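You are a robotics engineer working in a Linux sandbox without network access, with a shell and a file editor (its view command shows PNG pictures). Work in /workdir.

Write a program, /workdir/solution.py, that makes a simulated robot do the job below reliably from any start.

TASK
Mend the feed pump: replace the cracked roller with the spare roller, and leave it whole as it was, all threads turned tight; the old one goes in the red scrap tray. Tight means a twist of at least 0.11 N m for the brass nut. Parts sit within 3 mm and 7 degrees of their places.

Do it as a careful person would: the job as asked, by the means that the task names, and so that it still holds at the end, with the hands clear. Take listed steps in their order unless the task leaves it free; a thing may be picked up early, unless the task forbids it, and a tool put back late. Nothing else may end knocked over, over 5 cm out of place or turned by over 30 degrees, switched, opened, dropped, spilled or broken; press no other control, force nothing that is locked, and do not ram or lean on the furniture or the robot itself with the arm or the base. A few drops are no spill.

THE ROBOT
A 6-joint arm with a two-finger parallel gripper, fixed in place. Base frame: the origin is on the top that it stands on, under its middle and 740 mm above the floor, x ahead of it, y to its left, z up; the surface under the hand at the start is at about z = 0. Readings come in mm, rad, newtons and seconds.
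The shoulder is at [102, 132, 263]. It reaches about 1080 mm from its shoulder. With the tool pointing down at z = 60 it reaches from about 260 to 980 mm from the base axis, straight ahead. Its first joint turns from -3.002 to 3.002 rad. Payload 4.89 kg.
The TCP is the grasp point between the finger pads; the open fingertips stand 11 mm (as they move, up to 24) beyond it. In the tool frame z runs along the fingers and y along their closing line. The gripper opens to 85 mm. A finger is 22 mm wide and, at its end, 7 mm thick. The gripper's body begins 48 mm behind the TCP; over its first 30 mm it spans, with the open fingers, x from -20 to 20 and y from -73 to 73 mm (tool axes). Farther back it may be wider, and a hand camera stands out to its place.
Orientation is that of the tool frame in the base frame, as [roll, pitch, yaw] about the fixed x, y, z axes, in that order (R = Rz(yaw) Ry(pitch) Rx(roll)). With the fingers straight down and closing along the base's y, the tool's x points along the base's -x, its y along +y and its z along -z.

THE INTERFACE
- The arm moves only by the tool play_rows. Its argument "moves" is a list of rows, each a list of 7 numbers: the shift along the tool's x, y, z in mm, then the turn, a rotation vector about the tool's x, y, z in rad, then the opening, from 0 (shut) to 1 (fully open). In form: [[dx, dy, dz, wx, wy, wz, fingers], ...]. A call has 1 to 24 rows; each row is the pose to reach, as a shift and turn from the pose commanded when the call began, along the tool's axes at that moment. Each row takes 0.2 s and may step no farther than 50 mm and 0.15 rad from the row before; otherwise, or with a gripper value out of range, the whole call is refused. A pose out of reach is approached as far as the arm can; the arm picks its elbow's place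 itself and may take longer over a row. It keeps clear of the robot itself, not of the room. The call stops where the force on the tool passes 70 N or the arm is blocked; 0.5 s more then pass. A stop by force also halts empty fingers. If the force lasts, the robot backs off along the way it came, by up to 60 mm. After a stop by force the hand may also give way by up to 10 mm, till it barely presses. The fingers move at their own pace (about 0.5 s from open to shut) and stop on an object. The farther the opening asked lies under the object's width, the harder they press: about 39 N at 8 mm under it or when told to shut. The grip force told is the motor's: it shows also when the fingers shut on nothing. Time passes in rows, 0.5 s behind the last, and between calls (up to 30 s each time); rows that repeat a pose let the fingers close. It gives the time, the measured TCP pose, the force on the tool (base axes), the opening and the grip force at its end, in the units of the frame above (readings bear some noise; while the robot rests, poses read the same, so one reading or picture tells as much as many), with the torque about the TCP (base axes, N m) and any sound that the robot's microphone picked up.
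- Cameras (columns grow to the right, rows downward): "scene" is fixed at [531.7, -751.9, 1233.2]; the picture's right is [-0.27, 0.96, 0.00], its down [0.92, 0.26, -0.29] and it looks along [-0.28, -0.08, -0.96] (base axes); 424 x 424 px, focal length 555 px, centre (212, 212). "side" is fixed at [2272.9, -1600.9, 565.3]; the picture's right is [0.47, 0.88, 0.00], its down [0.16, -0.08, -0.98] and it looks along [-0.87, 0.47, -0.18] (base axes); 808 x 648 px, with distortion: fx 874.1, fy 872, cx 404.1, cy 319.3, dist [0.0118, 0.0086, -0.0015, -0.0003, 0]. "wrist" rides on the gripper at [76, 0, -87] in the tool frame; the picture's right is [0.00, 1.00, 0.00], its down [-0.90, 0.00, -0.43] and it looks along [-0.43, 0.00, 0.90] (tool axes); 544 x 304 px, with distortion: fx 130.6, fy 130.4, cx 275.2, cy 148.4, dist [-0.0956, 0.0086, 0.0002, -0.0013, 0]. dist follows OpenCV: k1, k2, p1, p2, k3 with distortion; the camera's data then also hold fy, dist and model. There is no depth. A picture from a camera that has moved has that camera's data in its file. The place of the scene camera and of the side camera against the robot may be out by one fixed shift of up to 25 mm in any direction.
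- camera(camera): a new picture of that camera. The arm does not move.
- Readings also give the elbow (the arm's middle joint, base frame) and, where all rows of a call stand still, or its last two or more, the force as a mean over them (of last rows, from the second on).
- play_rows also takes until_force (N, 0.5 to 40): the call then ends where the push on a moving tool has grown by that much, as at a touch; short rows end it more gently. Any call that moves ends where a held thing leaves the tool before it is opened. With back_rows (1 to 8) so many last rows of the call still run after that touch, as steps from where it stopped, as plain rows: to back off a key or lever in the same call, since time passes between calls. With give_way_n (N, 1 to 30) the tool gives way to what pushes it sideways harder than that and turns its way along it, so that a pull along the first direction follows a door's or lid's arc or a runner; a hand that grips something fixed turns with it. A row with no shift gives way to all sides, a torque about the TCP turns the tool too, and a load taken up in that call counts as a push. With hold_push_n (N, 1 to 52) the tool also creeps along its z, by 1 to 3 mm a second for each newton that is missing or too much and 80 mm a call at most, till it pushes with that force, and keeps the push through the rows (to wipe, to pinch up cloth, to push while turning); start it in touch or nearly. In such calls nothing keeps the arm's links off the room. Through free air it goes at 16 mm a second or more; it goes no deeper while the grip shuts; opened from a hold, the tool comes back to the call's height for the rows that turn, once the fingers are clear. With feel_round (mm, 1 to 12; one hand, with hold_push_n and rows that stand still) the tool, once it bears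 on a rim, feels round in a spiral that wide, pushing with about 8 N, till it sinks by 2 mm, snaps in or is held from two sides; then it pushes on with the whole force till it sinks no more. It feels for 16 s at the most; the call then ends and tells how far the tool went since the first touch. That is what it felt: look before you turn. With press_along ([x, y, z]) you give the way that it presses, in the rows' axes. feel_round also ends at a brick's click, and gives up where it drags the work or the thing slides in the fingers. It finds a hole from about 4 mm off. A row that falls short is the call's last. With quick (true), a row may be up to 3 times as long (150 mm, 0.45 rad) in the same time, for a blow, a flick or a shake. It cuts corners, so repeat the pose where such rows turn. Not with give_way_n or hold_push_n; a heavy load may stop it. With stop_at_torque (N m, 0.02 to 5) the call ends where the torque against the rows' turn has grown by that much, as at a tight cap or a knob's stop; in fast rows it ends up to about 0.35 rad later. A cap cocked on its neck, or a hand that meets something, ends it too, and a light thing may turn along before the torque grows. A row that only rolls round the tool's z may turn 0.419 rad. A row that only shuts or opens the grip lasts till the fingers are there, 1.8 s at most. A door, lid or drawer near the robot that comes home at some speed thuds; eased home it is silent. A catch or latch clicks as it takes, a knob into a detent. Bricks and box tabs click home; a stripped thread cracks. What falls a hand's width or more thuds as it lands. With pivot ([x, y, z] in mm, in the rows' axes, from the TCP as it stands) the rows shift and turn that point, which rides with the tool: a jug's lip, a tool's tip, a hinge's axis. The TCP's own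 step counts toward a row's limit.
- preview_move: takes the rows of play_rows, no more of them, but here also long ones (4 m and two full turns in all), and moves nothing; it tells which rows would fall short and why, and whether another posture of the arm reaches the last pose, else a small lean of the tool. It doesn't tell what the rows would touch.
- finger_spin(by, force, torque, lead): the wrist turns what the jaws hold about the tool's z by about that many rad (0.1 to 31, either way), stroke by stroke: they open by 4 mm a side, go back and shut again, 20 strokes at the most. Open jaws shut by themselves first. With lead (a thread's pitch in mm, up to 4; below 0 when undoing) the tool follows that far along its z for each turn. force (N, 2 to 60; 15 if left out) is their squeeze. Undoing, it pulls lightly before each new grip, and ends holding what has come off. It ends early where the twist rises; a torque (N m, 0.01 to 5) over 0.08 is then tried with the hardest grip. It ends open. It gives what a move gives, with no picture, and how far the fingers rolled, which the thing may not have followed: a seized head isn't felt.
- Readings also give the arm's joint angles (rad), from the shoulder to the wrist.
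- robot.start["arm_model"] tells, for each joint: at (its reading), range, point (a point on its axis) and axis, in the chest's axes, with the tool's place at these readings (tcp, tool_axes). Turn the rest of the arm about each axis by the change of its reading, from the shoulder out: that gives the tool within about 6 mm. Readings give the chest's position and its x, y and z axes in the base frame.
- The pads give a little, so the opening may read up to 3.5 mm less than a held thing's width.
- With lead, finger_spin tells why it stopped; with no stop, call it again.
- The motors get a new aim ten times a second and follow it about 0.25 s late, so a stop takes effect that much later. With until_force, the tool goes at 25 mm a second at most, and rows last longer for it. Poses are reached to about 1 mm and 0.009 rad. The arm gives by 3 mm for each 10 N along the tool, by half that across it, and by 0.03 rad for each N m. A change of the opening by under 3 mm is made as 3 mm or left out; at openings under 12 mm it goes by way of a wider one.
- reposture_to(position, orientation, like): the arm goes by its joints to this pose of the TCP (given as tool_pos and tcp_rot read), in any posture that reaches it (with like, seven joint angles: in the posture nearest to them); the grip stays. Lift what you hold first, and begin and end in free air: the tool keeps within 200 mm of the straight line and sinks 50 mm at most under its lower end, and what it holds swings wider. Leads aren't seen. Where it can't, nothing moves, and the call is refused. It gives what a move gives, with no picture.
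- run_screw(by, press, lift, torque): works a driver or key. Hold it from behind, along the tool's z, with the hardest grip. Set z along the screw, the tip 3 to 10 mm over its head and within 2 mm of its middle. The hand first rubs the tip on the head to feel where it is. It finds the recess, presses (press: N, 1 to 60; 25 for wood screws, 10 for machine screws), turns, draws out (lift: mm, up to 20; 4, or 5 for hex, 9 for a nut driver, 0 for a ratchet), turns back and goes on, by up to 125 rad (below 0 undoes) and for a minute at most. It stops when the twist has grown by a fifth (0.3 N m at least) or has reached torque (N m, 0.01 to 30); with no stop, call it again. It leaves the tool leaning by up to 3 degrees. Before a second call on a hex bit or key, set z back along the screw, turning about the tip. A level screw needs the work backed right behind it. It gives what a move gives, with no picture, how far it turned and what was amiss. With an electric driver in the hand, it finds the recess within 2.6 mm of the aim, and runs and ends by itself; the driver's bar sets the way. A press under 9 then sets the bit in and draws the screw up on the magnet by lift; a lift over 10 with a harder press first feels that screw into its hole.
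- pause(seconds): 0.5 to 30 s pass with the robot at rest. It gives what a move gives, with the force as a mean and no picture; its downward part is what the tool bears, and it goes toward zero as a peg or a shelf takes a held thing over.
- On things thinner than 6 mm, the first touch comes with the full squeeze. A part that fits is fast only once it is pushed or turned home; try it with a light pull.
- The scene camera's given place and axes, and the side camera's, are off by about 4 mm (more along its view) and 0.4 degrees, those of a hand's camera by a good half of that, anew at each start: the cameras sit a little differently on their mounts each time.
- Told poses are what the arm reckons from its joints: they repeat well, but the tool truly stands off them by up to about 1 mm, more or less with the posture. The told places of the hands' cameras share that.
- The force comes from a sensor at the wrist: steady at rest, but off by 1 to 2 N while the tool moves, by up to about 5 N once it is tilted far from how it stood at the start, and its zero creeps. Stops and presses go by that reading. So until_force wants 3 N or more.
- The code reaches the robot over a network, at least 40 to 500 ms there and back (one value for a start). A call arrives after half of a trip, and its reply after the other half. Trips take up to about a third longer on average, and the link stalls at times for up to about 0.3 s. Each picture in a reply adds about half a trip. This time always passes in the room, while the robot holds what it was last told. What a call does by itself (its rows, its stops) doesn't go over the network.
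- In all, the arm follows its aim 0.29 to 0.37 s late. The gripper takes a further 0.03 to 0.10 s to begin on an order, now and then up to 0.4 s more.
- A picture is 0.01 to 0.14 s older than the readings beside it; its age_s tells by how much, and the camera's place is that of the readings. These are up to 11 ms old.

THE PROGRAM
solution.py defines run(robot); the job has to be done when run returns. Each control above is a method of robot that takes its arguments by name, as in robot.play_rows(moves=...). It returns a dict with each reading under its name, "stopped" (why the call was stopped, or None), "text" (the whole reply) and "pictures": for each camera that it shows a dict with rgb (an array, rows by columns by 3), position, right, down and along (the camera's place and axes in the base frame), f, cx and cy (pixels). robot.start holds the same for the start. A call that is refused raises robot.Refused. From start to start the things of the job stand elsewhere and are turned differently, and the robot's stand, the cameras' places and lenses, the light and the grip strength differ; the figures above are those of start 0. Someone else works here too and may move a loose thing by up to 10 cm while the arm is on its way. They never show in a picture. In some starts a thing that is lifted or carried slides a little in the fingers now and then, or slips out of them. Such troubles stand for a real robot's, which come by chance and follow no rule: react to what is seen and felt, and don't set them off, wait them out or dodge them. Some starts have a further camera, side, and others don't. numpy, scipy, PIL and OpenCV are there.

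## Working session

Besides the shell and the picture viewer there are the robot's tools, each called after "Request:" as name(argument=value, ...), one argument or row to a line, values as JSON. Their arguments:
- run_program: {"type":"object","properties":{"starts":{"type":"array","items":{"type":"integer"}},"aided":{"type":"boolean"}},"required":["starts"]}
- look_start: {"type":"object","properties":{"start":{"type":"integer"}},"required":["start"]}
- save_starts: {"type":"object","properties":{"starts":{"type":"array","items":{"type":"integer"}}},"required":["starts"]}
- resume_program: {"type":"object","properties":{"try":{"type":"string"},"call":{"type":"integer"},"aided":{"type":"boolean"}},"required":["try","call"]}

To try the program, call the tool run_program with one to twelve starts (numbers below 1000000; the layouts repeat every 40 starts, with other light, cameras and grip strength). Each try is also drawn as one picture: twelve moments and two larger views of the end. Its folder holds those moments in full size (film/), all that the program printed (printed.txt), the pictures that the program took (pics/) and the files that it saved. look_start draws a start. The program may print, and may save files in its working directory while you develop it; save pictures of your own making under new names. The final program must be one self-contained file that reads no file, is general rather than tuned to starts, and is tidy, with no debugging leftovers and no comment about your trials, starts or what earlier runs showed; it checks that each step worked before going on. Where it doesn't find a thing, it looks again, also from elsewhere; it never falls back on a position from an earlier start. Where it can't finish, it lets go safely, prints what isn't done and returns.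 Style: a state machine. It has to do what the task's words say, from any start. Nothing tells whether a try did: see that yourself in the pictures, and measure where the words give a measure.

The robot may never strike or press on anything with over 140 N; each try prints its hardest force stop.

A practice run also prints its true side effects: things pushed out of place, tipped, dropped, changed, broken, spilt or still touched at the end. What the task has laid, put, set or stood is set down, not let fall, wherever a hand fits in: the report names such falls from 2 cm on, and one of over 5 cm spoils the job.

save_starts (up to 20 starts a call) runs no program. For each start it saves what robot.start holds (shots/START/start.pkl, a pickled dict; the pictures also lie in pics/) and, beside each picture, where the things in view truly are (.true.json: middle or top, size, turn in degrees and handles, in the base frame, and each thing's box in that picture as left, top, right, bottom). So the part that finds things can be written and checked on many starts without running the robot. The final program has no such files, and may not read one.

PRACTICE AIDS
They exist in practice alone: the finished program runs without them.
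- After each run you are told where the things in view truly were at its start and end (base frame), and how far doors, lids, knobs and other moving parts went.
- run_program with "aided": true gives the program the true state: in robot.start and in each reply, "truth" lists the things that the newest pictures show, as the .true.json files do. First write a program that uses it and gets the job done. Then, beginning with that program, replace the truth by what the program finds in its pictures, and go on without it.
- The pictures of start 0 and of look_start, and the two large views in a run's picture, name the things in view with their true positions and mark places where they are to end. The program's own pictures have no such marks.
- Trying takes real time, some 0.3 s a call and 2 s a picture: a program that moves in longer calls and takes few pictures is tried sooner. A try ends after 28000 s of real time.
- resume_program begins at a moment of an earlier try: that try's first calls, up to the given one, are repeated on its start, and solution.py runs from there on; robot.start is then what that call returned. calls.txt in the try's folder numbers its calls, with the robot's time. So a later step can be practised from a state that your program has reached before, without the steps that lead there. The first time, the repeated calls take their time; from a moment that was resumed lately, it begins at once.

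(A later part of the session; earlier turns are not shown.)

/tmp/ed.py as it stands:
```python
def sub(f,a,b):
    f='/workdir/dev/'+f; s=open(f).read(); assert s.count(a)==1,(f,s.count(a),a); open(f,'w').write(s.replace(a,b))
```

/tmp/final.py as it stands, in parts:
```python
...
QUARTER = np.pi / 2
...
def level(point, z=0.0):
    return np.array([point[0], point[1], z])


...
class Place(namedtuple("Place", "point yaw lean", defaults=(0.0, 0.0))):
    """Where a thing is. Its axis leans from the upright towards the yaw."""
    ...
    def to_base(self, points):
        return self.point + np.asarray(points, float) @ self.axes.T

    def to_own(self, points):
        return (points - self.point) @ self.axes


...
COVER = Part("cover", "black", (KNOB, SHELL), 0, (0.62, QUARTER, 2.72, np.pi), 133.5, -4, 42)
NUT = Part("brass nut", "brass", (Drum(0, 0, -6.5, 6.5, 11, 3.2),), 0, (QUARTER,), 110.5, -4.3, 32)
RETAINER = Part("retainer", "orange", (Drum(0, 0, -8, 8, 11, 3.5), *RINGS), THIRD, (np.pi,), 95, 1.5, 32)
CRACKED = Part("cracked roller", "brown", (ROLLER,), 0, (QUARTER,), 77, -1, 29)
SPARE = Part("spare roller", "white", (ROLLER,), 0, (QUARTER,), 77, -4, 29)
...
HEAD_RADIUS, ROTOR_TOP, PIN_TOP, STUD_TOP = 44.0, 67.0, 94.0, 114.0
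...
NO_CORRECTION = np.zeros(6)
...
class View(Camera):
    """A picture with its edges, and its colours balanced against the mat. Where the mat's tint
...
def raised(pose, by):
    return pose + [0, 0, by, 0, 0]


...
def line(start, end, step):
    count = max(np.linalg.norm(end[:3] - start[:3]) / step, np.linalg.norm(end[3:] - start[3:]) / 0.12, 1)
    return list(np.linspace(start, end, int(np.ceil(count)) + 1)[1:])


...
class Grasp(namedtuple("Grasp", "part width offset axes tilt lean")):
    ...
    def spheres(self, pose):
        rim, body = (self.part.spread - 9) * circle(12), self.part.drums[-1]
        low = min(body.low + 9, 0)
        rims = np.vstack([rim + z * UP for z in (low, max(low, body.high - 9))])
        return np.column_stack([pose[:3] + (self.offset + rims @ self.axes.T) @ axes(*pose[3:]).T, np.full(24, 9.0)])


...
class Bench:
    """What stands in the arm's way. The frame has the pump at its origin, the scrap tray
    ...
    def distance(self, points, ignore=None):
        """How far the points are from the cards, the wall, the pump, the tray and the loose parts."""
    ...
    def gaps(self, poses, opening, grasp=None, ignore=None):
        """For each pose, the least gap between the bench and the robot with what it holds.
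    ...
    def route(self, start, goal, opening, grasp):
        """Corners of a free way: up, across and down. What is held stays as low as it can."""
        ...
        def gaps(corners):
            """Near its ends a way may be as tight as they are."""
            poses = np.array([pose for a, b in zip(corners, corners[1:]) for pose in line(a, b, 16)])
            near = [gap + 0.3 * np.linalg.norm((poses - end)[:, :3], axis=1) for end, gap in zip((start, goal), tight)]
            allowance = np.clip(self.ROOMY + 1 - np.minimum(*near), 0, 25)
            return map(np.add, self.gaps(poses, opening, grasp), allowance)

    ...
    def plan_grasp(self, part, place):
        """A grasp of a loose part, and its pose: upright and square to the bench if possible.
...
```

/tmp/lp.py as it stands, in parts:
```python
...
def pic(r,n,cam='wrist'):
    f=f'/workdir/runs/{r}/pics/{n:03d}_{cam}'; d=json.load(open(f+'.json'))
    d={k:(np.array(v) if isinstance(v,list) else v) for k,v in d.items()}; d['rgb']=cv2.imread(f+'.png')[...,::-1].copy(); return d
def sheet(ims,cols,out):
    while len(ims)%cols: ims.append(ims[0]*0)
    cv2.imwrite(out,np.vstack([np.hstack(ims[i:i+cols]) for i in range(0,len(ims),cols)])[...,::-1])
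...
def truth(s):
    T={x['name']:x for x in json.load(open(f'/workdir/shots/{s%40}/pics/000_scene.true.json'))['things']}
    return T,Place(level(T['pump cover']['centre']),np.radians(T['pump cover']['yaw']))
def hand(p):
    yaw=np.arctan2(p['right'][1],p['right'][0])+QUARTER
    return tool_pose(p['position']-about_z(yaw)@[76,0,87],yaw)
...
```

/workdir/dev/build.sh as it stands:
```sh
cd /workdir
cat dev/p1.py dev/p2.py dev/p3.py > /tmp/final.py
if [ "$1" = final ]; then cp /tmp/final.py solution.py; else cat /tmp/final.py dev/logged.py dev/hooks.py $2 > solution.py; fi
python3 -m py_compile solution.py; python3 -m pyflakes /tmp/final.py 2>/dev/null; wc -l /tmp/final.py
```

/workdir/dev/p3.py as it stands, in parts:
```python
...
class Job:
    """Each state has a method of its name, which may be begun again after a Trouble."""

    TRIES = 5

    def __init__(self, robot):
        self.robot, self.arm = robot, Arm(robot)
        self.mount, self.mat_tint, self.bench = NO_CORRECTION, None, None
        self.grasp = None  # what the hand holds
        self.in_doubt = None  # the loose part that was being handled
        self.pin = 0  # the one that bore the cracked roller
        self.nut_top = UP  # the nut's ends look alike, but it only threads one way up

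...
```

View /workdir/runs/050_start7040/film.png

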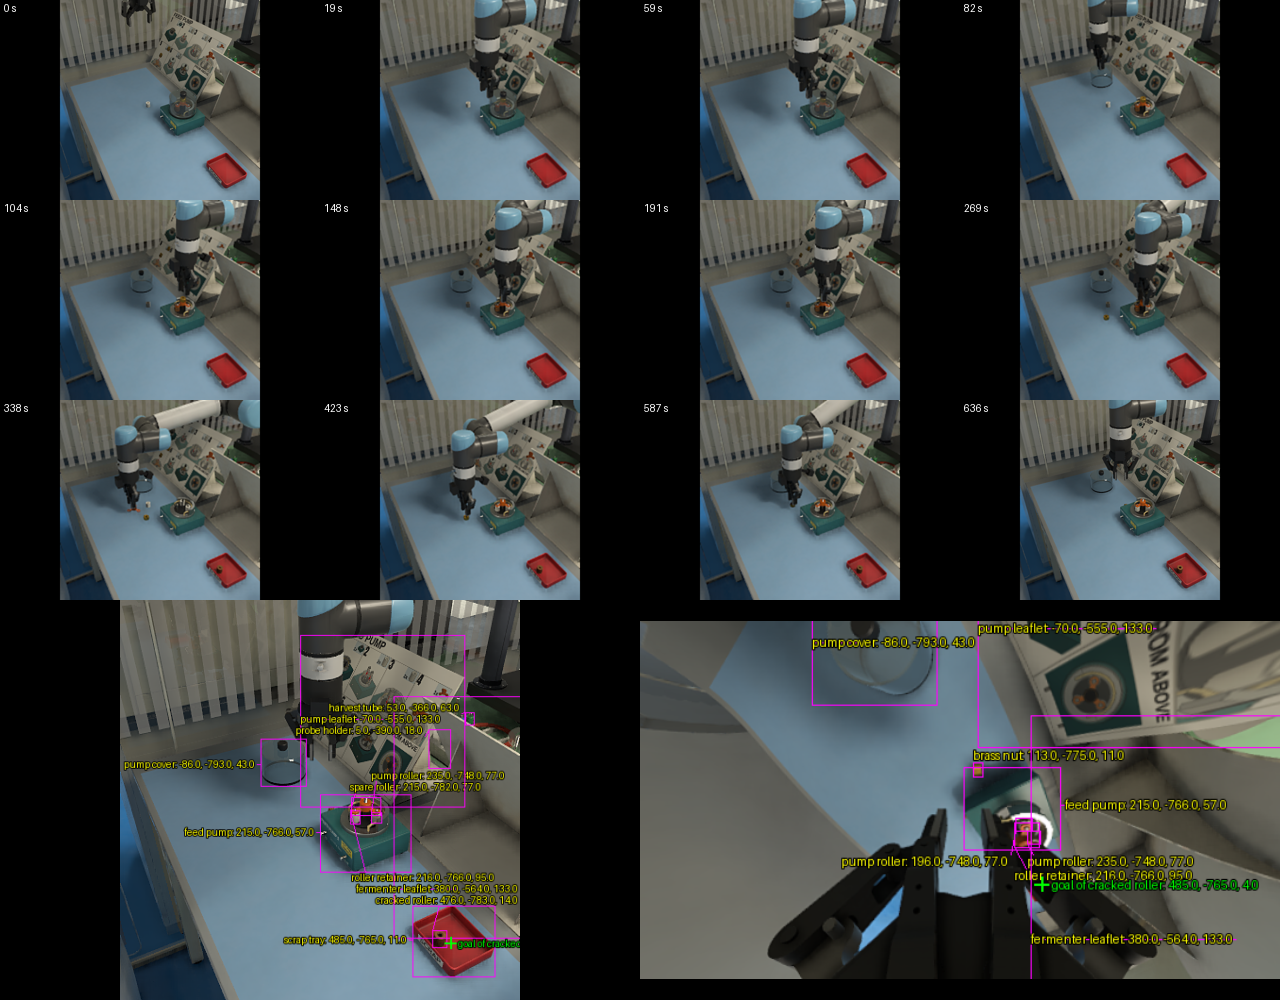

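```bash
cd /workdir; cat > /tmp/t40.py <<'EOF'
exec(open('/tmp/lp.py').read())
r='050_start7040'; T,F=truth(7040); ims=[]
for n in (249,253,274,297,300,320,336,339,359,363):
    p=pic(r,n); v=View(p,NO_CORRECTION,None); h=hand(p)
    im=p['rgb'][60:220,175:375]; im=cv2.resize(im,None,fx=1.5,fy=1.5,interpolation=cv2.INTER_CUBIC); cv2.putText(im,str(n),(5,20),0,.6,(255,0,0),2); ims.append(im)
sheet(ims,5,'/tmp/v.png')
EOF
python3 /tmp/t40.py; cat > solution.py <<'EOF'
import numpy as np
from scipy.spatial.transform import Rotation
def run(robot):
    def show(r):
        R = Rotation.from_euler('xyz', r['tcp_rot']).as_matrix()
        print(r['tool_pos'], 'w', r['width'], 'grip', r['grip_force'], r['stopped'])
        for t in r.get('truth', []):
            if t['name'] == 'brass nut': print('   nut in tool', (R.T @ (np.array(t['centre']) - r['tool_pos'])).round(1), t.get('size'), t.get('tilt'))
    show(robot.start)
    show(robot.pause(seconds=0.5))
    r = robot.camera(camera='wrist'); show({**robot.start, 'truth': r.get('truth', [])})
EOF
```

```text
(no output)
```

View /tmp/v.png

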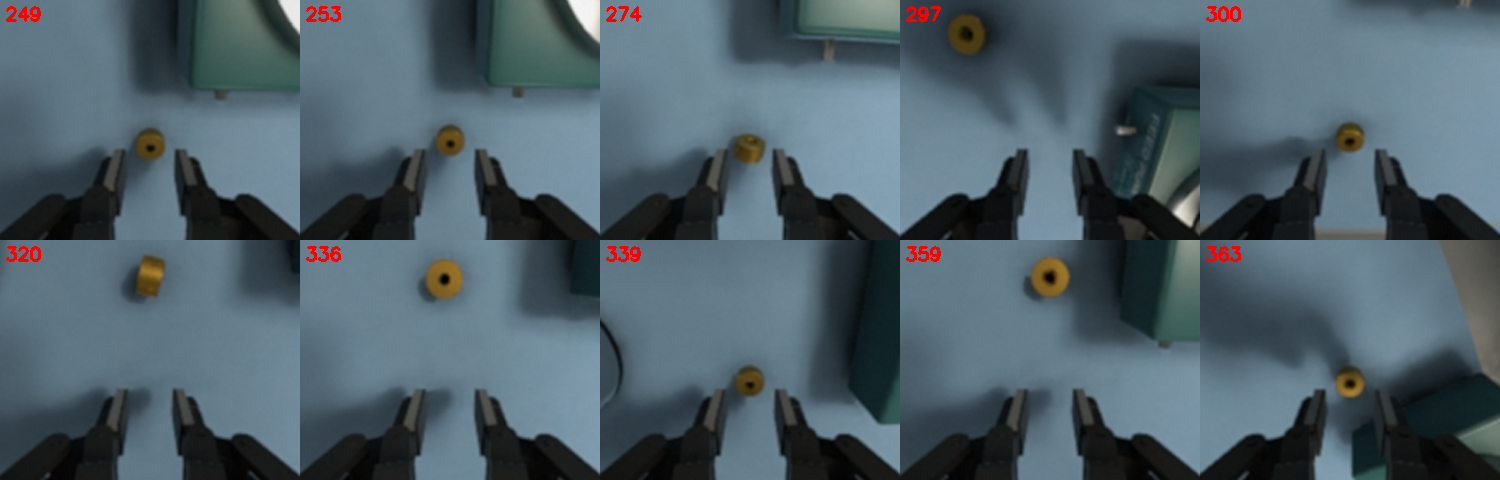

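Request:
resume_program(
  try="050_start7040",
  call=217,
  aided=true,
)

```text
start 7040: the program ran to its end; ended at 436 s after 2 calls; force stops 0; side effects: fp nut is still touched; picture: runs/051_start7040/film.png
truly, at the start (base frame, mm): spare roller middle [64.0, -834.0, 10.0], turned -148.0 degrees; pump roller middle [235.0, -749.0, 77.0], turned 0.0 degrees; pump roller middle [195.0, -749.0, 77.0], turned 0.0 degrees; roller retainer middle [215.0, -766.0, 95.0], turned 0.0 degrees; brass nut middle [215.0, -760.0, 110.0], turned 0.0 degrees; pump cover middle [215.0, -760.0, 98.0], turned 0.0 degrees; cracked roller middle [215.0, -783.0, 77.0], turned 0.0 degrees; red scrap tray inside top [485.0, -765.0, 4.0], turned 0.0 degrees; pump leaflet middle [-70.0, -555.0, 133.0], turned 2.0 degrees; feed pump middle [215.0, -766.0, 57.0], turned 0.0 degrees
truly, at the end (base frame, mm): spare roller middle [215.0, -782.0, 77.0], turned -148.0 degrees; pump roller middle [235.0, -748.0, 77.0], turned 0.0 degrees; pump roller middle [196.0, -748.0, 77.0], turned 0.0 degrees; roller retainer middle [216.0, -766.0, 95.0], turned 0.0 degrees; brass nut middle [134.0, -875.0, 26.0], turned 85.0 degrees; pump cover middle [-86.0, -793.0, 43.0], turned 0.0 degrees; cracked roller middle [476.0, -783.0, 14.0], turned 0.0 degrees; red scrap tray inside top [485.0, -765.0, 4.0], turned 0.0 degrees; feed pump middle [215.0, -766.0, 57.0], turned 0.0 degrees; scrap tray middle [485.0, -765.0, 11.0], turned 0.0 degrees; pump leaflet middle [-70.0, -555.0, 133.0], turned 2.0 degrees; fermenter leaflet middle [380.0, -564.0, 133.0], turned 180.0 degrees
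[134.2, -875.5, 46.3] w 22.1 grip 33.8 None
   nut in tool [ 0.6 -0.2 20.3] [22.0, 22.0, 13.0] 0
[134.2, -875.4, 46.3] w 22.1 grip 33.8 None
   nut in tool [ 0.5 -0.2 20.3] [22.0, 22.0, 13.0] 0
[134.2, -875.5, 46.3] w 22.1 grip 33.8 None
   nut in tool [ 0.6 -0.2 20.3] [22.0, 22.0, 13.0] 0
```

```bash
cd /workdir; sh dev/build.sh final; cat > /tmp/t40b.py <<'EOF'
exec(open('/tmp/lp.py').read())
T,F=truth(7040)
B=Bench(F); B.tray=F.to_base([270,-5,0]); B.card_foot=66; B.fitted={SPARE,RETAINER}
B.loose={COVER:Place(F.to_base([-301,-33,78.5])),CRACKED:Place(F.to_base([260,-19,14]))}
for x,y in ((-81,-115),(-93,-119),(-141,-53),(-109,-35)):
    pl=Place(F.to_base([x,y,6.5])); B.loose[NUT]=pl
    g,pose=B.plan_grasp(NUT,pl); del B.loose[NUT]
    p=raised(pose,20); goal=raised(g.pose(level(F.point,STUD_TOP+8+6.5),F.yaw+QUARTER),10)
    print((x,y),'tilt',pose[4])
    for c in B.route(p,goal,22,g):
        rows=line(p,c,40); gaps=[(B.distance(g.spheres(q)[:,:3])-9).min() for q in line(p,c,4)]
        print('   to',F.to_own(c[:3]).round(),len(rows),'rows; least gap of nut',round(min(gaps),1),'of hand',round(min(B.gaps(line(p,c,4),22,g)),1)); p=c
EOF
python3 /tmp/t40b.py; grep -l "left the tool" runs/0{4[0-9],50}_*/printed.txt | while read f; do echo "$(echo $f | cut -d/ -f2) $(grep -c 'left the tool' $f)"; done | tr '\n' ';'
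```

```text
1478 /tmp/final.py
(-81, -115) tilt 0.0
   to [ -81. -115.   70.] 1 rows; least gap of nut 38.8 of hand 28.2
   to [  0.   0. 185.] 5 rows; least gap of nut 20.2 of hand 18.2
   to [  0.   0. 158.] 1 rows; least gap of nut 12.5 of hand 12.5
(-93, -119) tilt 0.0
   to [  0.   0. 185.] 6 rows; least gap of nut 16.4 of hand 14.8
   to [  0.   0. 158.] 1 rows; least gap of nut 12.5 of hand 12.5
(-141, -53) tilt 0.0
   to [  0.   0. 185.] 6 rows; least gap of nut 17.8 of hand 12.4
   to [  0.   0. 158.] 1 rows; least gap of nut 12.5 of hand 12.5
(-109, -35) tilt 0.0
   to [-109.  -35.  120.] 2 rows; least gap of nut 33.0 of hand 16.4
   to [-69. -22. 120.] 4 rows; least gap of nut 22.9 of hand 15.0
   to [-69. -22. 158.] 1 rows; least gap of nut 24.6 of hand 17.7
   to [  0.   0. 158.] 7 rows; least gap of nut 12.5 of hand 12.5
040_start4019 1;040_start4031 2;041_start29 1;042_start5012 2;042_start5028 1;045_start6001 1;045_start6008 1;045_start6014 1;045_start6034 1;046_start6019 1;046_start6021 1;046_start6025 1;049_start7010 1;049_start7015 2;050_start7040 5;050_start7071 1;050_start7076 2;
```

```bash
cd /workdir; python3 - <<'EOF'
exec(open('/tmp/ed.py').read())
sub('p3.py',"    TRIES = 5\n","    TRIES = 15  # for each step\n")
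EOF
sh dev/build.sh final; mkdir -p dev/bak9; cp dev/p1.py dev/p2.py dev/p3.py solution.py dev/bak9/; md5sum solution.py; diff dev/bak8/solution.py solution.py
```

```text
1478 /tmp/final.py
960e712b5297f7215e2139a7e8c53fbf  solution.py
1002c1002
<     TRIES = 5
---
>     TRIES = 15  # for each step
```

Request:
run_program(
  starts=[7040,7085,7086,7087,7088,7091,7092,7094,7096,7098,7101,7103],
)

```text
start 7040: the program ran to its end; ended at 637 s after 282 calls; force stops 0; side effects: none; picture: runs/052_start7040/film.png
truly, at the start (base frame, mm): spare roller middle [64.0, -834.0, 10.0], turned -148.0 degrees; pump roller middle [235.0, -749.0, 77.0], turned 0.0 degrees; pump roller middle [195.0, -749.0, 77.0], turned 0.0 degrees; roller retainer middle [215.0, -766.0, 95.0], turned 0.0 degrees; brass nut middle [215.0, -760.0, 110.0], turned 0.0 degrees; pump cover middle [215.0, -760.0, 98.0], turned 0.0 degrees; cracked roller middle [215.0, -783.0, 77.0], turned 0.0 degrees; red scrap tray inside top [485.0, -765.0, 4.0], turned 0.0 degrees; pump leaflet middle [-70.0, -555.0, 133.0], turned 2.0 degrees; feed pump middle [215.0, -766.0, 57.0], turned 0.0 degrees
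truly, at the end (base frame, mm): spare roller middle [215.0, -783.0, 77.0], turned -148.0 degrees; pump roller middle [235.0, -749.0, 77.0], turned 0.0 degrees; pump roller middle [196.0, -749.0, 77.0], turned 0.0 degrees; roller retainer middle [215.0, -766.0, 95.0], turned 0.0 degrees; brass nut middle [215.0, -760.0, 110.0], turned 81.0 degrees; pump cover middle [215.0, -760.0, 98.0], turned 0.0 degrees; cracked roller middle [475.0, -784.0, 14.0], turned -1.0 degrees; red scrap tray inside top [485.0, -765.0, 4.0], turned 0.0 degrees; feed pump middle [215.0, -766.0, 57.0], turned 0.0 degrees; fermenter leaflet middle [380.0, -564.0, 133.0], turned 180.0 degrees; scrap tray middle [485.0, -765.0, 11.0], turned 0.0 degrees; pump leaflet middle [-70.0, -555.0, 133.0], turned 2.0 degrees
The pump is mended.

start 7085: the program ran to its end; ended at 543 s after 286 calls; force stops 0; side effects: none; picture: runs/052_start7085/film.png
truly, at the start (base frame, mm): spare roller middle [100.0, -885.0, 10.0], turned 31.0 degrees; pump roller middle [185.0, -749.0, 77.0], turned 0.0 degrees; pump roller middle [145.0, -749.0, 77.0], turned 0.0 degrees; roller retainer middle [165.0, -766.0, 95.0], turned 0.0 degrees; brass nut middle [165.0, -760.0, 110.0], turned 0.0 degrees; pump cover middle [165.0, -760.0, 98.0], turned 0.0 degrees; cracked roller middle [165.0, -783.0, 77.0], turned 0.0 degrees; red scrap tray inside top [435.0, -765.0, 4.0], turned 0.0 degrees; fermenter leaflet middle [330.0, -564.0, 133.0], turned 180.0 degrees; feed pump middle [165.0, -766.0, 57.0], turned 0.0 degrees; air sparger middle [26.0, -415.0, 71.0], turned 180.0 degrees; scrap tray middle [435.0, -765.0, 11.0], turned 0.0 degrees; head plate middle [465.0, -345.0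, 16.0], turned 180.0 degrees
truly, at the end (base frame, mm): spare roller middle [165.0, -783.0, 77.0], turned 31.0 degrees; pump roller middle [185.0, -748.0, 77.0], turned 0.0 degrees; pump roller middle [145.0, -749.0, 77.0], turned 0.0 degrees; roller retainer middle [165.0, -766.0, 95.0], turned 0.0 degrees; brass nut middle [165.0, -760.0, 110.0], turned 86.0 degrees; pump cover middle [165.0, -760.0, 98.0], turned 1.0 degrees; cracked roller middle [424.0, -779.0, 14.0], turned -1.0 degrees; red scrap tray inside top [435.0, -765.0, 4.0], turned 0.0 degrees; feed pump middle [165.0, -766.0, 57.0], turned 0.0 degrees; fermenter leaflet middle [330.0, -564.0, 133.0], turned 180.0 degrees; scrap tray middle [435.0, -765.0, 11.0], turned 0.0 degrees; pump leaflet middle [-114.0, -560.0, 133.0], turned -2.0 degrees
The pump is mended.

start 7086: the program ran to its end; ended at 521 s after 277 calls; force stops 0; side effects: none; picture: runs/052_start7086/film.png
truly, at the start (base frame, mm): spare roller middle [527.0, -644.0, 10.0], turned -78.0 degrees; pump roller middle [625.0, -434.0, 77.0], turned 45.0 degrees; pump roller middle [597.0, -462.0, 77.0], turned 45.0 degrees; roller retainer middle [623.0, -460.0, 95.0], turned 45.0 degrees; brass nut middle [619.0, -456.0, 110.0], turned 45.0 degrees; pump cover middle [619.0, -456.0, 98.0], turned 45.0 degrees; cracked roller middle [635.0, -472.0, 77.0], turned 45.0 degrees; red scrap tray inside top [813.0, -269.0, 4.0], turned 45.0 degrees; fermenter leaflet middle [597.0, -201.0, 133.0], turned -135.0 degrees; head plate middle [537.0, 49.0, 16.0], turned -135.0 degrees; thumb nut middle [387.0, 104.0, 8.0], turned -135.0 degrees; fermenter vessel middle [286.0, -138.0, 68.0], turned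 -135.0 degrees
truly, at the end (base frame, mm): spare roller middle [635.0, -472.0, 77.0], turned -78.0 degrees; pump roller middle [625.0, -434.0, 77.0], turned 45.0 degrees; pump roller middle [597.0, -461.0, 77.0], turned 45.0 degrees; roller retainer middle [623.0, -460.0, 95.0], turned 45.0 degrees; brass nut middle [619.0, -456.0, 110.0], turned 119.0 degrees; pump cover middle [619.0, -456.0, 98.0], turned 44.0 degrees; cracked roller middle [814.0, -283.0, 14.0], turned 44.0 degrees; red scrap tray inside top [813.0, -269.0, 4.0], turned 45.0 degrees; feed pump middle [623.0, -460.0, 57.0], turned 45.0 degrees; fermenter leaflet middle [597.0, -201.0, 133.0], turned -135.0 degrees; scrap tray middle [813.0, -269.0, 11.0], turned 45.0 degrees; pump leaflet middle [280.0, -525.0, 133.0], turned 41.0 degrees
The pump is mended.

start 7087: the program ran to its end; ended at 620 s after 307 calls; force stops 0; side effects: none; picture: runs/052_start7087/film.png
truly, at the start (base frame, mm): spare roller middle [47.0, -860.0, 10.0], turned -165.0 degrees; pump roller middle [185.0, -749.0, 77.0], turned 0.0 degrees; pump roller middle [145.0, -749.0, 77.0], turned 0.0 degrees; roller retainer middle [165.0, -766.0, 95.0], turned 0.0 degrees; brass nut middle [165.0, -760.0, 110.0], turned 0.0 degrees; pump cover middle [165.0, -760.0, 98.0], turned 0.0 degrees; cracked roller middle [165.0, -783.0, 77.0], turned 0.0 degrees; red scrap tray inside top [435.0, -765.0, 4.0], turned 0.0 degrees; fermenter leaflet middle [330.0, -564.0, 133.0], turned 180.0 degrees; air sparger middle [26.0, -415.0, 71.0], turned 180.0 degrees; fermenter vessel middle [155.0, -300.0, 68.0], turned -180.0 degrees; head plate middle [465.0, -345.0, 16.0], turned 180.0 degrees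; harvest tube middle [3.0, -366.0, 63.0], turned -180.0 degrees; acidity probe middle [-21.0, -414.0, 61.0], turned 180.0 degrees; thumb nut middle [397.0, -200.0, 8.0], turned 180.0 degrees; impeller middle [215.0, -172.0, 9.0], turned 180.0 degrees
truly, at the end (base frame, mm): spare roller middle [166.0, -782.0, 77.0], turned -164.0 degrees; pump roller middle [185.0, -747.0, 77.0], turned 0.0 degrees; pump roller middle [146.0, -747.0, 77.0], turned 1.0 degrees; roller retainer middle [165.0, -765.0, 95.0], turned 2.0 degrees; brass nut middle [165.0, -759.0, 110.0], turned 23.0 degrees; pump cover middle [165.0, -759.0, 98.0], turned 3.0 degrees; cracked roller middle [425.0, -780.0, 14.0], turned -1.0 degrees; red scrap tray inside top [435.0, -765.0, 4.0], turned 0.0 degrees; feed pump middle [166.0, -765.0, 57.0], turned 1.0 degrees; fermenter leaflet middle [330.0, -564.0, 133.0], turned 180.0 degrees; scrap tray middle [435.0, -765.0, 11.0], turned 0.0 degrees; pump leaflet middle [-117.0, -572.0, 133.0], turned -4.0 degrees
Could not screw the brass nut on tight: the brass nut is no longer where it was seen
The pump is mended.

start 7088: the program ran to its end; ended at 571 s after 287 calls; force stops 0; side effects: none; picture: runs/052_start7088/film.png
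truly, at the start (base frame, mm): spare roller middle [605.0, -413.0, 10.0], turned 40.0 degrees; pump roller middle [731.0, -328.0, 77.0], turned 45.0 degrees; pump roller middle [703.0, -356.0, 77.0], turned 45.0 degrees; roller retainer middle [729.0, -354.0, 95.0], turned 45.0 degrees; brass nut middle [725.0, -350.0, 110.0], turned 45.0 degrees; pump cover middle [725.0, -350.0, 98.0], turned 45.0 degrees; cracked roller middle [741.0, -366.0, 77.0], turned 45.0 degrees; red scrap tray inside top [919.0, -163.0, 4.0], turned 45.0 degrees; impeller middle [344.0, 101.0, 9.0], turned -135.0 degrees; fermenter vessel middle [392.0, -32.0, 68.0], turned -135.0 degrees; thumb nut middle [493.0, 210.0, 8.0], turned -135.0 degrees; spacer sleeve middle [293.0, 60.0, 10.0], turned -135.0 degrees; head plate middle [644.0, 155.0, 16.0], turned -135.0 degrees; impeller middle [252.0, 9.0, 9.0], turned -135.0 degrees; air sparger middle [383.0, -205.0, 71.0], turned -135.0 degrees; harvest tube middle [332.0, -186.0, 63.0], turned -135.0 degrees
truly, at the end (base frame, mm): spare roller middle [741.0, -367.0, 77.0], turned 40.0 degrees; pump roller middle [731.0, -328.0, 77.0], turned 45.0 degrees; pump roller middle [703.0, -356.0, 77.0], turned 45.0 degrees; roller retainer middle [729.0, -355.0, 95.0], turned 45.0 degrees; brass nut middle [725.0, -350.0, 110.0], turned 135.0 degrees; pump cover middle [725.0, -350.0, 98.0], turned 49.0 degrees; cracked roller middle [922.0, -182.0, 14.0], turned 45.0 degrees; red scrap tray inside top [919.0, -163.0, 4.0], turned 45.0 degrees; feed pump middle [729.0, -354.0, 57.0], turned 45.0 degrees; fermenter leaflet middle [703.0, -95.0, 133.0], turned -135.0 degrees; scrap tray middle [919.0, -163.0, 11.0], turned 45.0 degrees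; pump leaflet middle [382.0, -434.0, 133.0], turned 47.0 degrees
The pump is mended.

start 7091: the simulator could not run this start; take another

start 7092: the program ran to its end; ended at 585 s after 282 calls; force stops 0; side effects: none; picture: runs/052_start7092/film.png
truly, at the start (base frame, mm): spare roller middle [527.0, -608.0, 10.0], turned 114.0 degrees; pump roller middle [660.0, -399.0, 77.0], turned 45.0 degrees; roller retainer middle [658.0, -425.0, 95.0], turned 45.0 degrees; brass nut middle [654.0, -421.0, 110.0], turned 45.0 degrees; pump cover middle [654.0, -421.0, 98.0], turned 45.0 degrees; cracked roller middle [670.0, -437.0, 77.0], turned 45.0 degrees; red scrap tray inside top [848.0, -234.0, 4.0], turned 45.0 degrees; head plate middle [573.0, 85.0, 16.0], turned -135.0 degrees; fermenter leaflet middle [632.0, -165.0, 133.0], turned -135.0 degrees; thumb nut middle [422.0, 139.0, 8.0], turned -135.0 degrees; fermenter vessel middle [322.0, -103.0, 68.0], turned -135.0 degrees; impeller middle [274.0, 30.0, 9.0], turned -135.0 degrees; rotor leaflet middle [931.0, 54.0, 133.0], turned 135.0 degrees
truly, at the end (base frame, mm): spare roller middle [669.0, -437.0, 77.0], turned 114.0 degrees; pump roller middle [659.0, -398.0, 77.0], turned 45.0 degrees; roller retainer middle [657.0, -425.0, 95.0], turned 44.0 degrees; brass nut middle [653.0, -420.0, 110.0], turned 124.0 degrees; pump cover middle [653.0, -420.0, 98.0], turned 45.0 degrees; cracked roller middle [848.0, -251.0, 14.0], turned 43.0 degrees; red scrap tray inside top [849.0, -234.0, 4.0], turned 45.0 degrees; feed pump middle [657.0, -425.0, 57.0], turned 44.0 degrees; fermenter leaflet middle [632.0, -165.0, 133.0], turned -135.0 degrees;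 scrap tray middle [849.0, -234.0, 11.0], turned 45.0 degrees; pump leaflet middle [325.0, -510.0, 133.0], turned 42.0 degrees
The pump is mended.

start 7094: the program ran to its end; ended at 570 s after 316 calls; force stops 0; side effects: none; picture: runs/052_start7094/film.png
truly, at the start (base frame, mm): spare roller middle [345.0, -754.0, 10.0], turned -70.0 degrees; pump roller middle [185.0, -749.0, 77.0], turned 0.0 degrees; pump roller middle [145.0, -749.0, 77.0], turned 0.0 degrees; roller retainer middle [165.0, -766.0, 95.0], turned 0.0 degrees; brass nut middle [165.0, -760.0, 110.0], turned 0.0 degrees; pump cover middle [165.0, -760.0, 98.0], turned 0.0 degrees; cracked roller middle [165.0, -783.0, 77.0], turned 0.0 degrees; red scrap tray inside top [435.0, -765.0, 4.0], turned 0.0 degrees; head plate middle [465.0, -345.0, 16.0], turned 180.0 degrees; fermenter leaflet middle [330.0, -564.0, 133.0], turned 180.0 degrees; thumb nut middle [397.0, -200.0, 8.0], turned 180.0 degrees; fermenter vessel middle [155.0, -300.0, 68.0], turned -180.0 degrees; impeller middle [215.0, -172.0, 9.0], turned 180.0 degrees; spacer sleeve middle [150.0, -165.0, 10.0], turned 180.0 degrees
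truly, at the end (base frame, mm): spare roller middle [165.0, -784.0, 77.0], turned -69.0 degrees; pump roller middle [185.0, -749.0, 77.0], turned 0.0 degrees; pump roller middle [145.0, -749.0, 77.0], turned -1.0 degrees; roller retainer middle [165.0, -766.0, 95.0], turned 0.0 degrees; brass nut middle [165.0, -760.0, 110.0], turned -179.0 degrees; pump cover middle [165.0, -760.0, 98.0], turned 0.0 degrees; cracked roller middle [423.0, -781.0, 14.0], turned 0.0 degrees; red scrap tray inside top [435.0, -765.0, 4.0], turned 0.0 degrees; feed pump middle [165.0, -766.0, 57.0], turned 0.0 degrees; fermenter leaflet middle [330.0, -564.0, 133.0], turned 180.0 degrees; scrap tray middle [435.0, -765.0, 11.0], turned 0.0 degrees; pump leaflet middle [-131.0, -588.0, 133.0], turned -1.0 degrees
Could not screw the brass nut on tight: the brass nut is no longer where it was seen
The pump is mended.

start 7096: the program ran to its end; ended at 671 s after 341 calls; force stops 0; side effects: none; picture: runs/052_start7096/film.png
truly, at the start (base frame, mm): spare roller middle [828.0, -1.0, 10.0], turned -59.0 degrees; pump roller middle [748.0, 185.0, 77.0], turned 90.0 degrees; pump roller middle [748.0, 145.0, 77.0], turned 90.0 degrees; roller retainer middle [766.0, 165.0, 95.0], turned 90.0 degrees; brass nut middle [760.0, 165.0, 110.0], turned 90.0 degrees; pump cover middle [760.0, 165.0, 98.0], turned 90.0 degrees; cracked roller middle [783.0, 165.0, 77.0], turned 90.0 degrees; red scrap tray inside top [765.0, 435.0, 4.0], turned 90.0 degrees; fermenter leaflet middle [564.0, 330.0, 133.0], turned -90.0 degrees; fermenter vessel middle [300.0, 155.0, 68.0], turned -90.0 degrees; air sparger middle [415.0, 26.0, 71.0], turned -90.0 degrees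; head plate middle [345.0, 465.0, 16.0], turned -90.0 degrees; harvest tube middle [366.0, 3.0, 63.0], turned -90.0 degrees; thumb nut middle [200.0, 397.0, 8.0], turned -90.0 degrees; acidity probe middle [414.0, -21.0, 61.0], turned -90.0 degrees; impeller middle [172.0, 215.0, 9.0], turned -90.0 degrees
truly, at the end (base frame, mm): spare roller middle [783.0, 166.0, 77.0], turned 95.0 degrees; pump roller middle [748.0, 185.0, 77.0], turned 90.0 degrees; pump roller middle [748.0, 145.0, 77.0], turned 90.0 degrees; roller retainer middle [766.0, 166.0, 95.0], turned 91.0 degrees; brass nut middle [760.0, 165.0, 110.0], turned 177.0 degrees; pump cover middle [760.0, 165.0, 98.0], turned 94.0 degrees; cracked roller middle [778.0, 423.0, 14.0], turned 91.0 degrees; red scrap tray inside top [765.0, 435.0, 4.0], turned 90.0 degrees; feed pump middle [766.0, 165.0, 57.0], turned 90.0 degrees; fermenter leaflet middle [564.0, 330.0, 133.0], turned -90.0 degrees; scrap tray middle [765.0, 435.0, 11.0], turned 90.0 degrees; pump leaflet middle [582.0, -111.0, 133.0], turned 90.0 degrees
Could not fit the spare roller: the arm stopped on its way (stopped in row 4: the held thing left the tool; the commanded pose is now the measured one)
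The pump is mended.

start 7098: the program ran to its end; ended at 580 s after 314 calls; force stops 0; side effects: none; picture: runs/052_start7098/film.png
truly, at the start (base frame, mm): spare roller middle [72.0, -873.0, 10.0], turned -15.0 degrees; pump roller middle [185.0, -749.0, 77.0], turned 0.0 degrees; pump roller middle [145.0, -749.0, 77.0], turned 0.0 degrees; roller retainer middle [165.0, -766.0, 95.0], turned 0.0 degrees; brass nut middle [165.0, -760.0, 110.0], turned 0.0 degrees; pump cover middle [165.0, -760.0, 98.0], turned 0.0 degrees; cracked roller middle [165.0, -783.0, 77.0], turned 0.0 degrees; red scrap tray inside top [435.0, -765.0, 4.0], turned 0.0 degrees; fermenter vessel middle [155.0, -300.0, 68.0], turned 180.0 degrees; fermenter leaflet middle [330.0, -564.0, 133.0], turned 180.0 degrees; air sparger middle [26.0, -415.0, 71.0], turned 180.0 degrees; harvest tube middle [3.0, -366.0, 63.0], turned -180.0 degrees; impeller middle [215.0, -172.0, 9.0], turned 180.0 degrees; thumb nut middle [397.0, -200.0, 8.0], turned 180.0 degrees; head plate middle [465.0, -345.0, 16.0], turned 180.0 degrees; spacer sleeve middle [150.0, -165.0, 10.0], turned 180.0 degrees
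truly, at the end (base frame, mm): spare roller middle [165.0, -783.0, 77.0], turned -14.0 degrees; pump roller middle [185.0, -749.0, 77.0], turned 0.0 degrees; pump roller middle [145.0, -749.0, 77.0], turned 0.0 degrees; roller retainer middle [165.0, -766.0, 95.0], turned 0.0 degrees; brass nut middle [165.0, -760.0, 110.0], turned 85.0 degrees; pump cover middle [165.0, -760.0, 98.0], turned 2.0 degrees; cracked roller middle [425.0, -782.0, 14.0], turned 0.0 degrees; red scrap tray inside top [435.0, -765.0, 4.0], turned 0.0 degrees; feed pump middle [165.0, -766.0, 57.0], turned 0.0 degrees; fermenter leaflet middle [330.0, -564.0, 133.0], turned 180.0 degrees; scrap tray middle [435.0, -765.0, 11.0], turned 0.0 degrees; pump leaflet middle [-114.0, -560.0, 133.0], turned -3.0 degrees
Could not screw the brass nut on tight: the fingers did not close on the brass nut
The pump is mended.

start 7101: the program ran to its end; ended at 557 s after 297 calls; force stops 0; side effects: none; picture: runs/052_start7101/film.png
truly, at the start (base frame, mm): spare roller middle [122.0, -872.0, 10.0], turned -130.0 degrees; pump roller middle [235.0, -749.0, 77.0], turned 0.0 degrees; pump roller middle [195.0, -749.0, 77.0], turned 0.0 degrees; roller retainer middle [215.0, -766.0, 95.0], turned 0.0 degrees; brass nut middle [215.0, -760.0, 110.0], turned 0.0 degrees; pump cover middle [215.0, -760.0, 98.0], turned 0.0 degrees; red scrap tray inside top [485.0, -765.0, 4.0], turned 0.0 degrees; thumb nut middle [447.0, -200.0, 8.0], turned 180.0 degrees
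truly, at the end (base frame, mm): spare roller middle [215.0, -783.0, 77.0], turned -131.0 degrees; pump roller middle [235.0, -749.0, 77.0], turned 0.0 degrees; pump roller middle [195.0, -749.0, 77.0], turned 0.0 degrees; roller retainer middle [215.0, -767.0, 95.0], turned 0.0 degrees; brass nut middle [215.0, -760.0, 110.0], turned -136.0 degrees; pump cover middle [215.0, -760.0, 98.0], turned -1.0 degrees; cracked roller middle [475.0, -779.0, 14.0], turned -1.0 degrees; red scrap tray inside top [485.0, -765.0, 4.0], turned 0.0 degrees; feed pump middle [215.0, -766.0, 57.0], turned 0.0 degrees; fermenter leaflet middle [380.0, -564.0, 133.0], turned 180.0 degrees; scrap tray middle [485.0, -765.0, 11.0], turned 0.0 degrees; pump leaflet middle [-79.0, -579.0, 133.0], turned -1.0 degrees
Could not take the cover off: the arm stopped on its way (stopped in row 4: the held thing left the tool; the commanded pose is now the measured one)
The pump is mended.

start 7103: the program ran to its end; ended at 767 s after 379 calls; force stops 0; side effects: none; picture: runs/052_start7103/film.png
truly, at the start (base frame, mm): spare roller middle [80.0, -733.0, 10.0], turned 81.0 degrees; pump roller middle [285.0, -698.0, 77.0], turned 0.0 degrees; pump roller middle [245.0, -698.0, 77.0], turned 0.0 degrees; roller retainer middle [265.0, -715.0, 95.0], turned 0.0 degrees; brass nut middle [265.0, -710.0, 110.0], turned 0.0 degrees; pump cover middle [265.0, -710.0, 98.0], turned 0.0 degrees; cracked roller middle [265.0, -733.0, 77.0], turned 0.0 degrees; red scrap tray inside top [535.0, -715.0, 4.0], turned 0.0 degrees; fermenter leaflet middle [430.0, -513.0, 133.0], turned 180.0 degrees; head plate middle [565.0, -295.0, 16.0], turned 180.0 degrees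; thumb nut middle [497.0, -150.0, 8.0], turned 180.0 degrees; fermenter vessel middle [255.0, -250.0, 68.0], turned -180.0 degrees; impeller middle [315.0, -122.0, 9.0], turned 180.0 degrees; air sparger middle [126.0, -365.0, 71.0], turned 180.0 degrees; spacer sleeve middle [250.0, -115.0, 10.0], turned 180.0 degrees
truly, at the end (base frame, mm): spare roller middle [266.0, -732.0, 77.0], turned 180.0 degrees; pump roller middle [285.0, -698.0, 77.0], turned 0.0 degrees; pump roller middle [246.0, -698.0, 77.0], turned 0.0 degrees; roller retainer middle [265.0, -715.0, 95.0], turned 0.0 degrees; brass nut middle [265.0, -709.0, 110.0], turned -164.0 degrees; pump cover middle [265.0, -709.0, 98.0], turned 1.0 degrees; cracked roller middle [524.0, -733.0, 14.0], turned -2.0 degrees; red scrap tray inside top [535.0, -715.0, 4.0], turned 0.0 degrees; feed pump middle [265.0, -715.0, 57.0], turned 0.0 degrees; fermenter leaflet middle [430.0, -513.0, 133.0], turned 180.0 degrees; scrap tray middle [535.0, -715.0, 11.0], turned 0.0 degrees; pump leaflet middle [-27.0, -541.0, 133.0], turned 1.0 degrees
Could not unscrew the brass nut: the arm stopped on its way (stopped in row 6: the held thing left the tool; the commanded pose is now the measured one)
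Could not fit the spare roller: the arm stopped on its way (stopped in row 6: the held thing left the tool; the commanded pose is now the measured one)
Could not screw the brass nut on tight: the nut is upside down
The pump is mended.
```

```bash
cd /workdir; md5sum solution.py dev/bak9/solution.py; grep -H finger_spin runs/052_start*/calls.txt | sed 's/runs.052_start//; s/.calls.txt//' | awk '{printf "%s %ss; ", $1,$2}'; echo; cat > solution.py <<'EOF'
def run(robot):
    print(robot.start['stopped'], robot.start.get('fingers rolled'))
    def show(r, tag):
        print(tag, 'roll %.3f' % r['joint angles'][-1], 'tq', r['wrist_torque'], 'w', r['width'])
    r = robot.play_rows(moves=[[0,0,0,0,0,0,0.0]]*3); show(r, 'shut')
    for i in range(12):
        r = robot.play_rows(moves=[[0,0,0,0,0,0.02,0.0]]*3); show(r, i)
        if abs(r['wrist_torque'][2]) > 0.2: break
    r = robot.play_rows(moves=[[0,0,0,0,0,0,0.5]]*3); show(r, 'open')
EOF
```

```text
960e712b5297f7215e2139a7e8c53fbf  solution.py
960e712b5297f7215e2139a7e8c53fbf  dev/bak9/solution.py
7040:251 564.1s; 7040:252 576.2s; 7085:256 482.6s; 7085:257 494.6s; 7086:246 459.7s; 7086:247 471.6s; 7087:278 557.1s; 7087:279 568.7s; 7088:256 503.4s; 7088:257 515.7s; 7092:248 509.6s; 7092:249 521.6s; 7094:283 505.6s; 7094:284 517.4s; 7096:312 611.3s; 7096:313 623.1s; 7098:285 521.7s; 7098:286 533.8s; 7101:266 494.1s; 7101:267 506.0s; 7103:349 701.2s; 7103:350 713.4s; 
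```

View /workdir/runs/052_start7103/film.png

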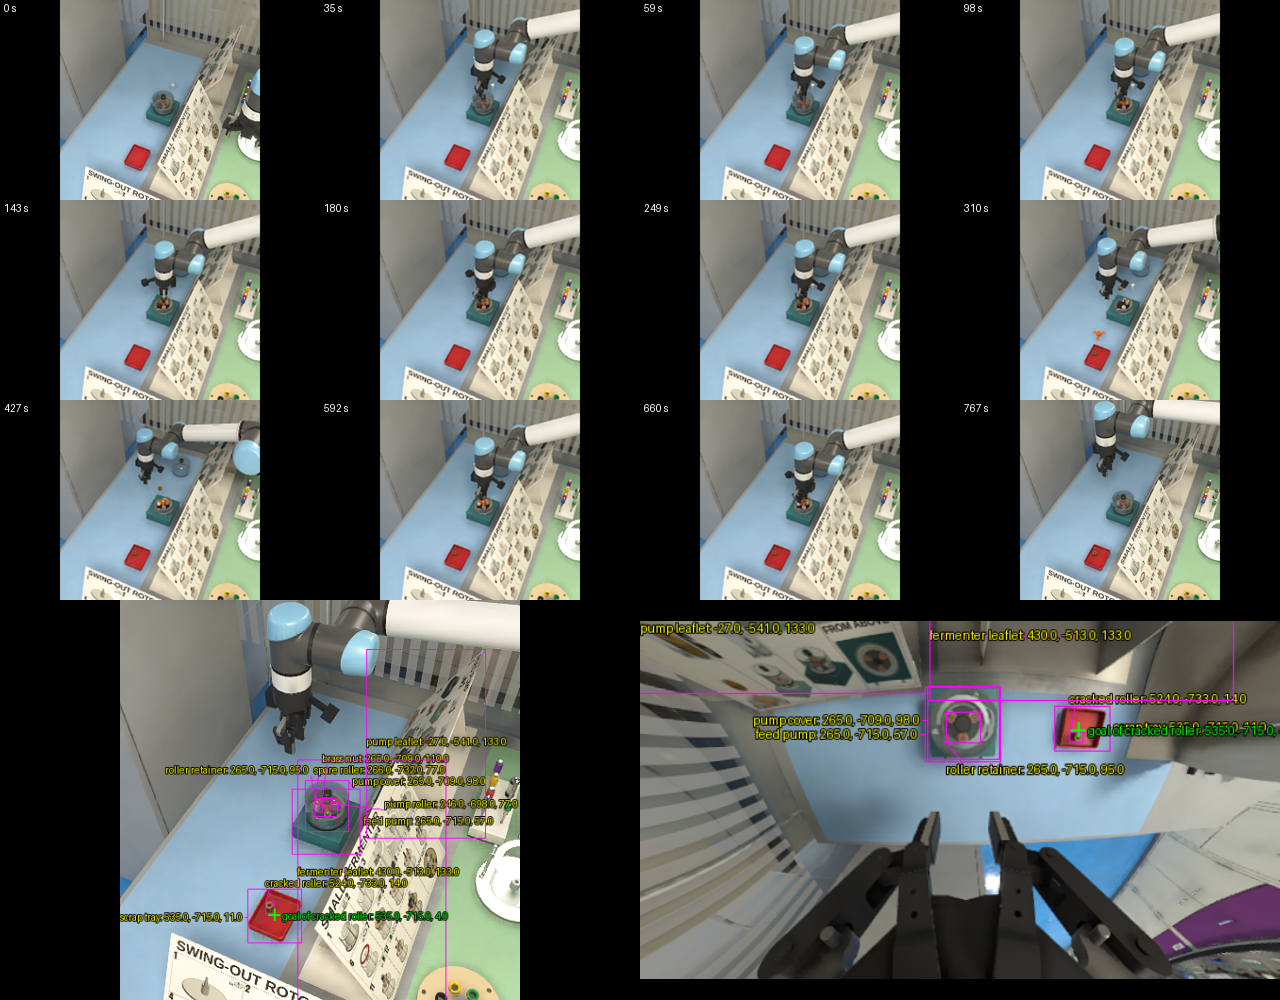

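Request:
resume_program(
  try="052_start7103",
  call=350,
)

```text
start 7103: the program ran to its end; ended at 726 s after 8 calls; force stops 0; side effects: none; picture: runs/053_start7103/film.png
truly, at the start (base frame, mm): spare roller middle [80.0, -733.0, 10.0], turned 81.0 degrees; pump roller middle [285.0, -698.0, 77.0], turned 0.0 degrees; pump roller middle [245.0, -698.0, 77.0], turned 0.0 degrees; roller retainer middle [265.0, -715.0, 95.0], turned 0.0 degrees; brass nut middle [265.0, -710.0, 110.0], turned 0.0 degrees; pump cover middle [265.0, -710.0, 98.0], turned 0.0 degrees; cracked roller middle [265.0, -733.0, 77.0], turned 0.0 degrees; red scrap tray inside top [535.0, -715.0, 4.0], turned 0.0 degrees; fermenter leaflet middle [430.0, -513.0, 133.0], turned 180.0 degrees; head plate middle [565.0, -295.0, 16.0], turned 180.0 degrees; thumb nut middle [497.0, -150.0, 8.0], turned 180.0 degrees; fermenter vessel middle [255.0, -250.0, 68.0], turned -180.0 degrees; impeller middle [315.0, -122.0, 9.0], turned 180.0 degrees; air sparger middle [126.0, -365.0, 71.0], turned 180.0 degrees; spacer sleeve middle [250.0, -115.0, 10.0], turned 180.0 degrees
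truly, at the end (base frame, mm): spare roller middle [266.0, -732.0, 77.0], turned 180.0 degrees; pump roller middle [285.0, -698.0, 77.0], turned 0.0 degrees; pump roller middle [246.0, -698.0, 77.0], turned 0.0 degrees; roller retainer middle [265.0, -715.0, 95.0], turned 0.0 degrees; brass nut middle [265.0, -709.0, 110.0], turned -168.0 degrees; pump cover middle [-57.0, -740.0, 43.0], turned 0.0 degrees; cracked roller middle [524.0, -733.0, 14.0], turned -2.0 degrees; red scrap tray inside top [535.0, -715.0, 4.0], turned 0.0 degrees; feed pump middle [265.0, -715.0, 57.0], turned 0.0 degrees; fermenter leaflet middle [430.0, -513.0, 133.0], turned 180.0 degrees; scrap tray middle [535.0, -715.0, 11.0], turned 0.0 degrees; pump leaflet middle [-27.0, -541.0, 133.0], turned 1.0 degrees; air sparger middle [126.0, -365.0, 71.0], turned 180.0 degrees; acidity probe middle [79.0, -364.0, 61.0], turned 180.0 degrees; oxygen probe middle [31.0, -364.0, 61.0], turned 180.0 degrees; harvest tube middle [103.0, -316.0, 63.0], turned -180.0 degrees
the twist at the wrist rose to the torque asked for 0.017
shut roll 0.066 tq [0.08, 0.04, -0.04] w 21.2
0 roll 0.079 tq [0.15, -0.02, 0.15] w 21.2
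1 roll 0.096 tq [0.09, 0.05, 0.16] w 21.2
2 roll 0.117 tq [0.13, 0.01, 0.15] w 21.2
3 roll 0.140 tq [0.19, -0.01, 0.14] w 21.2
4 roll 0.154 tq [0.15, 0.01, 0.18] w 21.2
5 roll 0.173 tq [0.11, 0.02, 0.21] w 21.2
open roll 0.183 tq [0.1, 0.02, -0.04] w 42.5
```

```bash
cd /workdir; sh dev/build.sh final; md5sum solution.py dev/bak9/solution.py runs/052_start7103/solution.py; awk 'length>120' solution.py; grep -nE "open\(|truth|pickle|imread|imwrite|json|TODO|debug|trial[s ]|start [0-9]" solution.py; grep -n "print(" solution.py; tail -3 solution.py; python3 -c "import solution; print(callable(solution.run))"; for f in runs/052_start*/printed.txt; do echo "$(echo $f | cut -d/ -f2): slips $(grep -c 'left the tool' $f), $(tail -1 $f)"; done
```

```text
1478 /tmp/final.py
960e712b5297f7215e2139a7e8c53fbf  solution.py
960e712b5297f7215e2139a7e8c53fbf  dev/bak9/solution.py
960e712b5297f7215e2139a7e8c53fbf  runs/052_start7103/solution.py
315:    trials = []
321:        trials.append((score.max(), guess._replace(point=points[score.argmax(), 0], yaw=yaw)))
322:    place, edge = refine(view, part, max(trials, key=lambda trial: trial[0])[1], ways, swing > 0)
415:    sizes, trials = [tuple(2 * (BODY_HALF + rim).astype(int) + 1) for rim in (0, 8)], []
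422:        trials.append((score.max(), Place(level(points.reshape(-1, 3)[score.argmax()]), yaw)))
423:    score, place = max(trials, key=lambda trial: trial[0])
100:    def footprint(self, place):
784:        drums = [drum for part, place in self.loose.items() if part is not ignore for drum in part.footprint(place)]
1018:                print(f"Could not {state.value}: {trouble}")
1030:        print("Not done: " + "; ".join(left) if left else "The pump is mended.")

def run(robot):
    Job(robot).run()
True
052_start7040: slips 0, The pump is mended.
052_start7085: slips 0, The pump is mended.
052_start7086: slips 0, The pump is mended.
052_start7087: slips 0, The pump is mended.
052_start7088: slips 0, The pump is mended.
052_start7092: slips 0, The pump is mended.
052_start7094: slips 0, The pump is mended.
052_start7096: slips 1, The pump is mended.
052_start7098: slips 0, The pump is mended.
052_start7101: slips 1, The pump is mended.
052_start7103: slips 2, The pump is mended.
```

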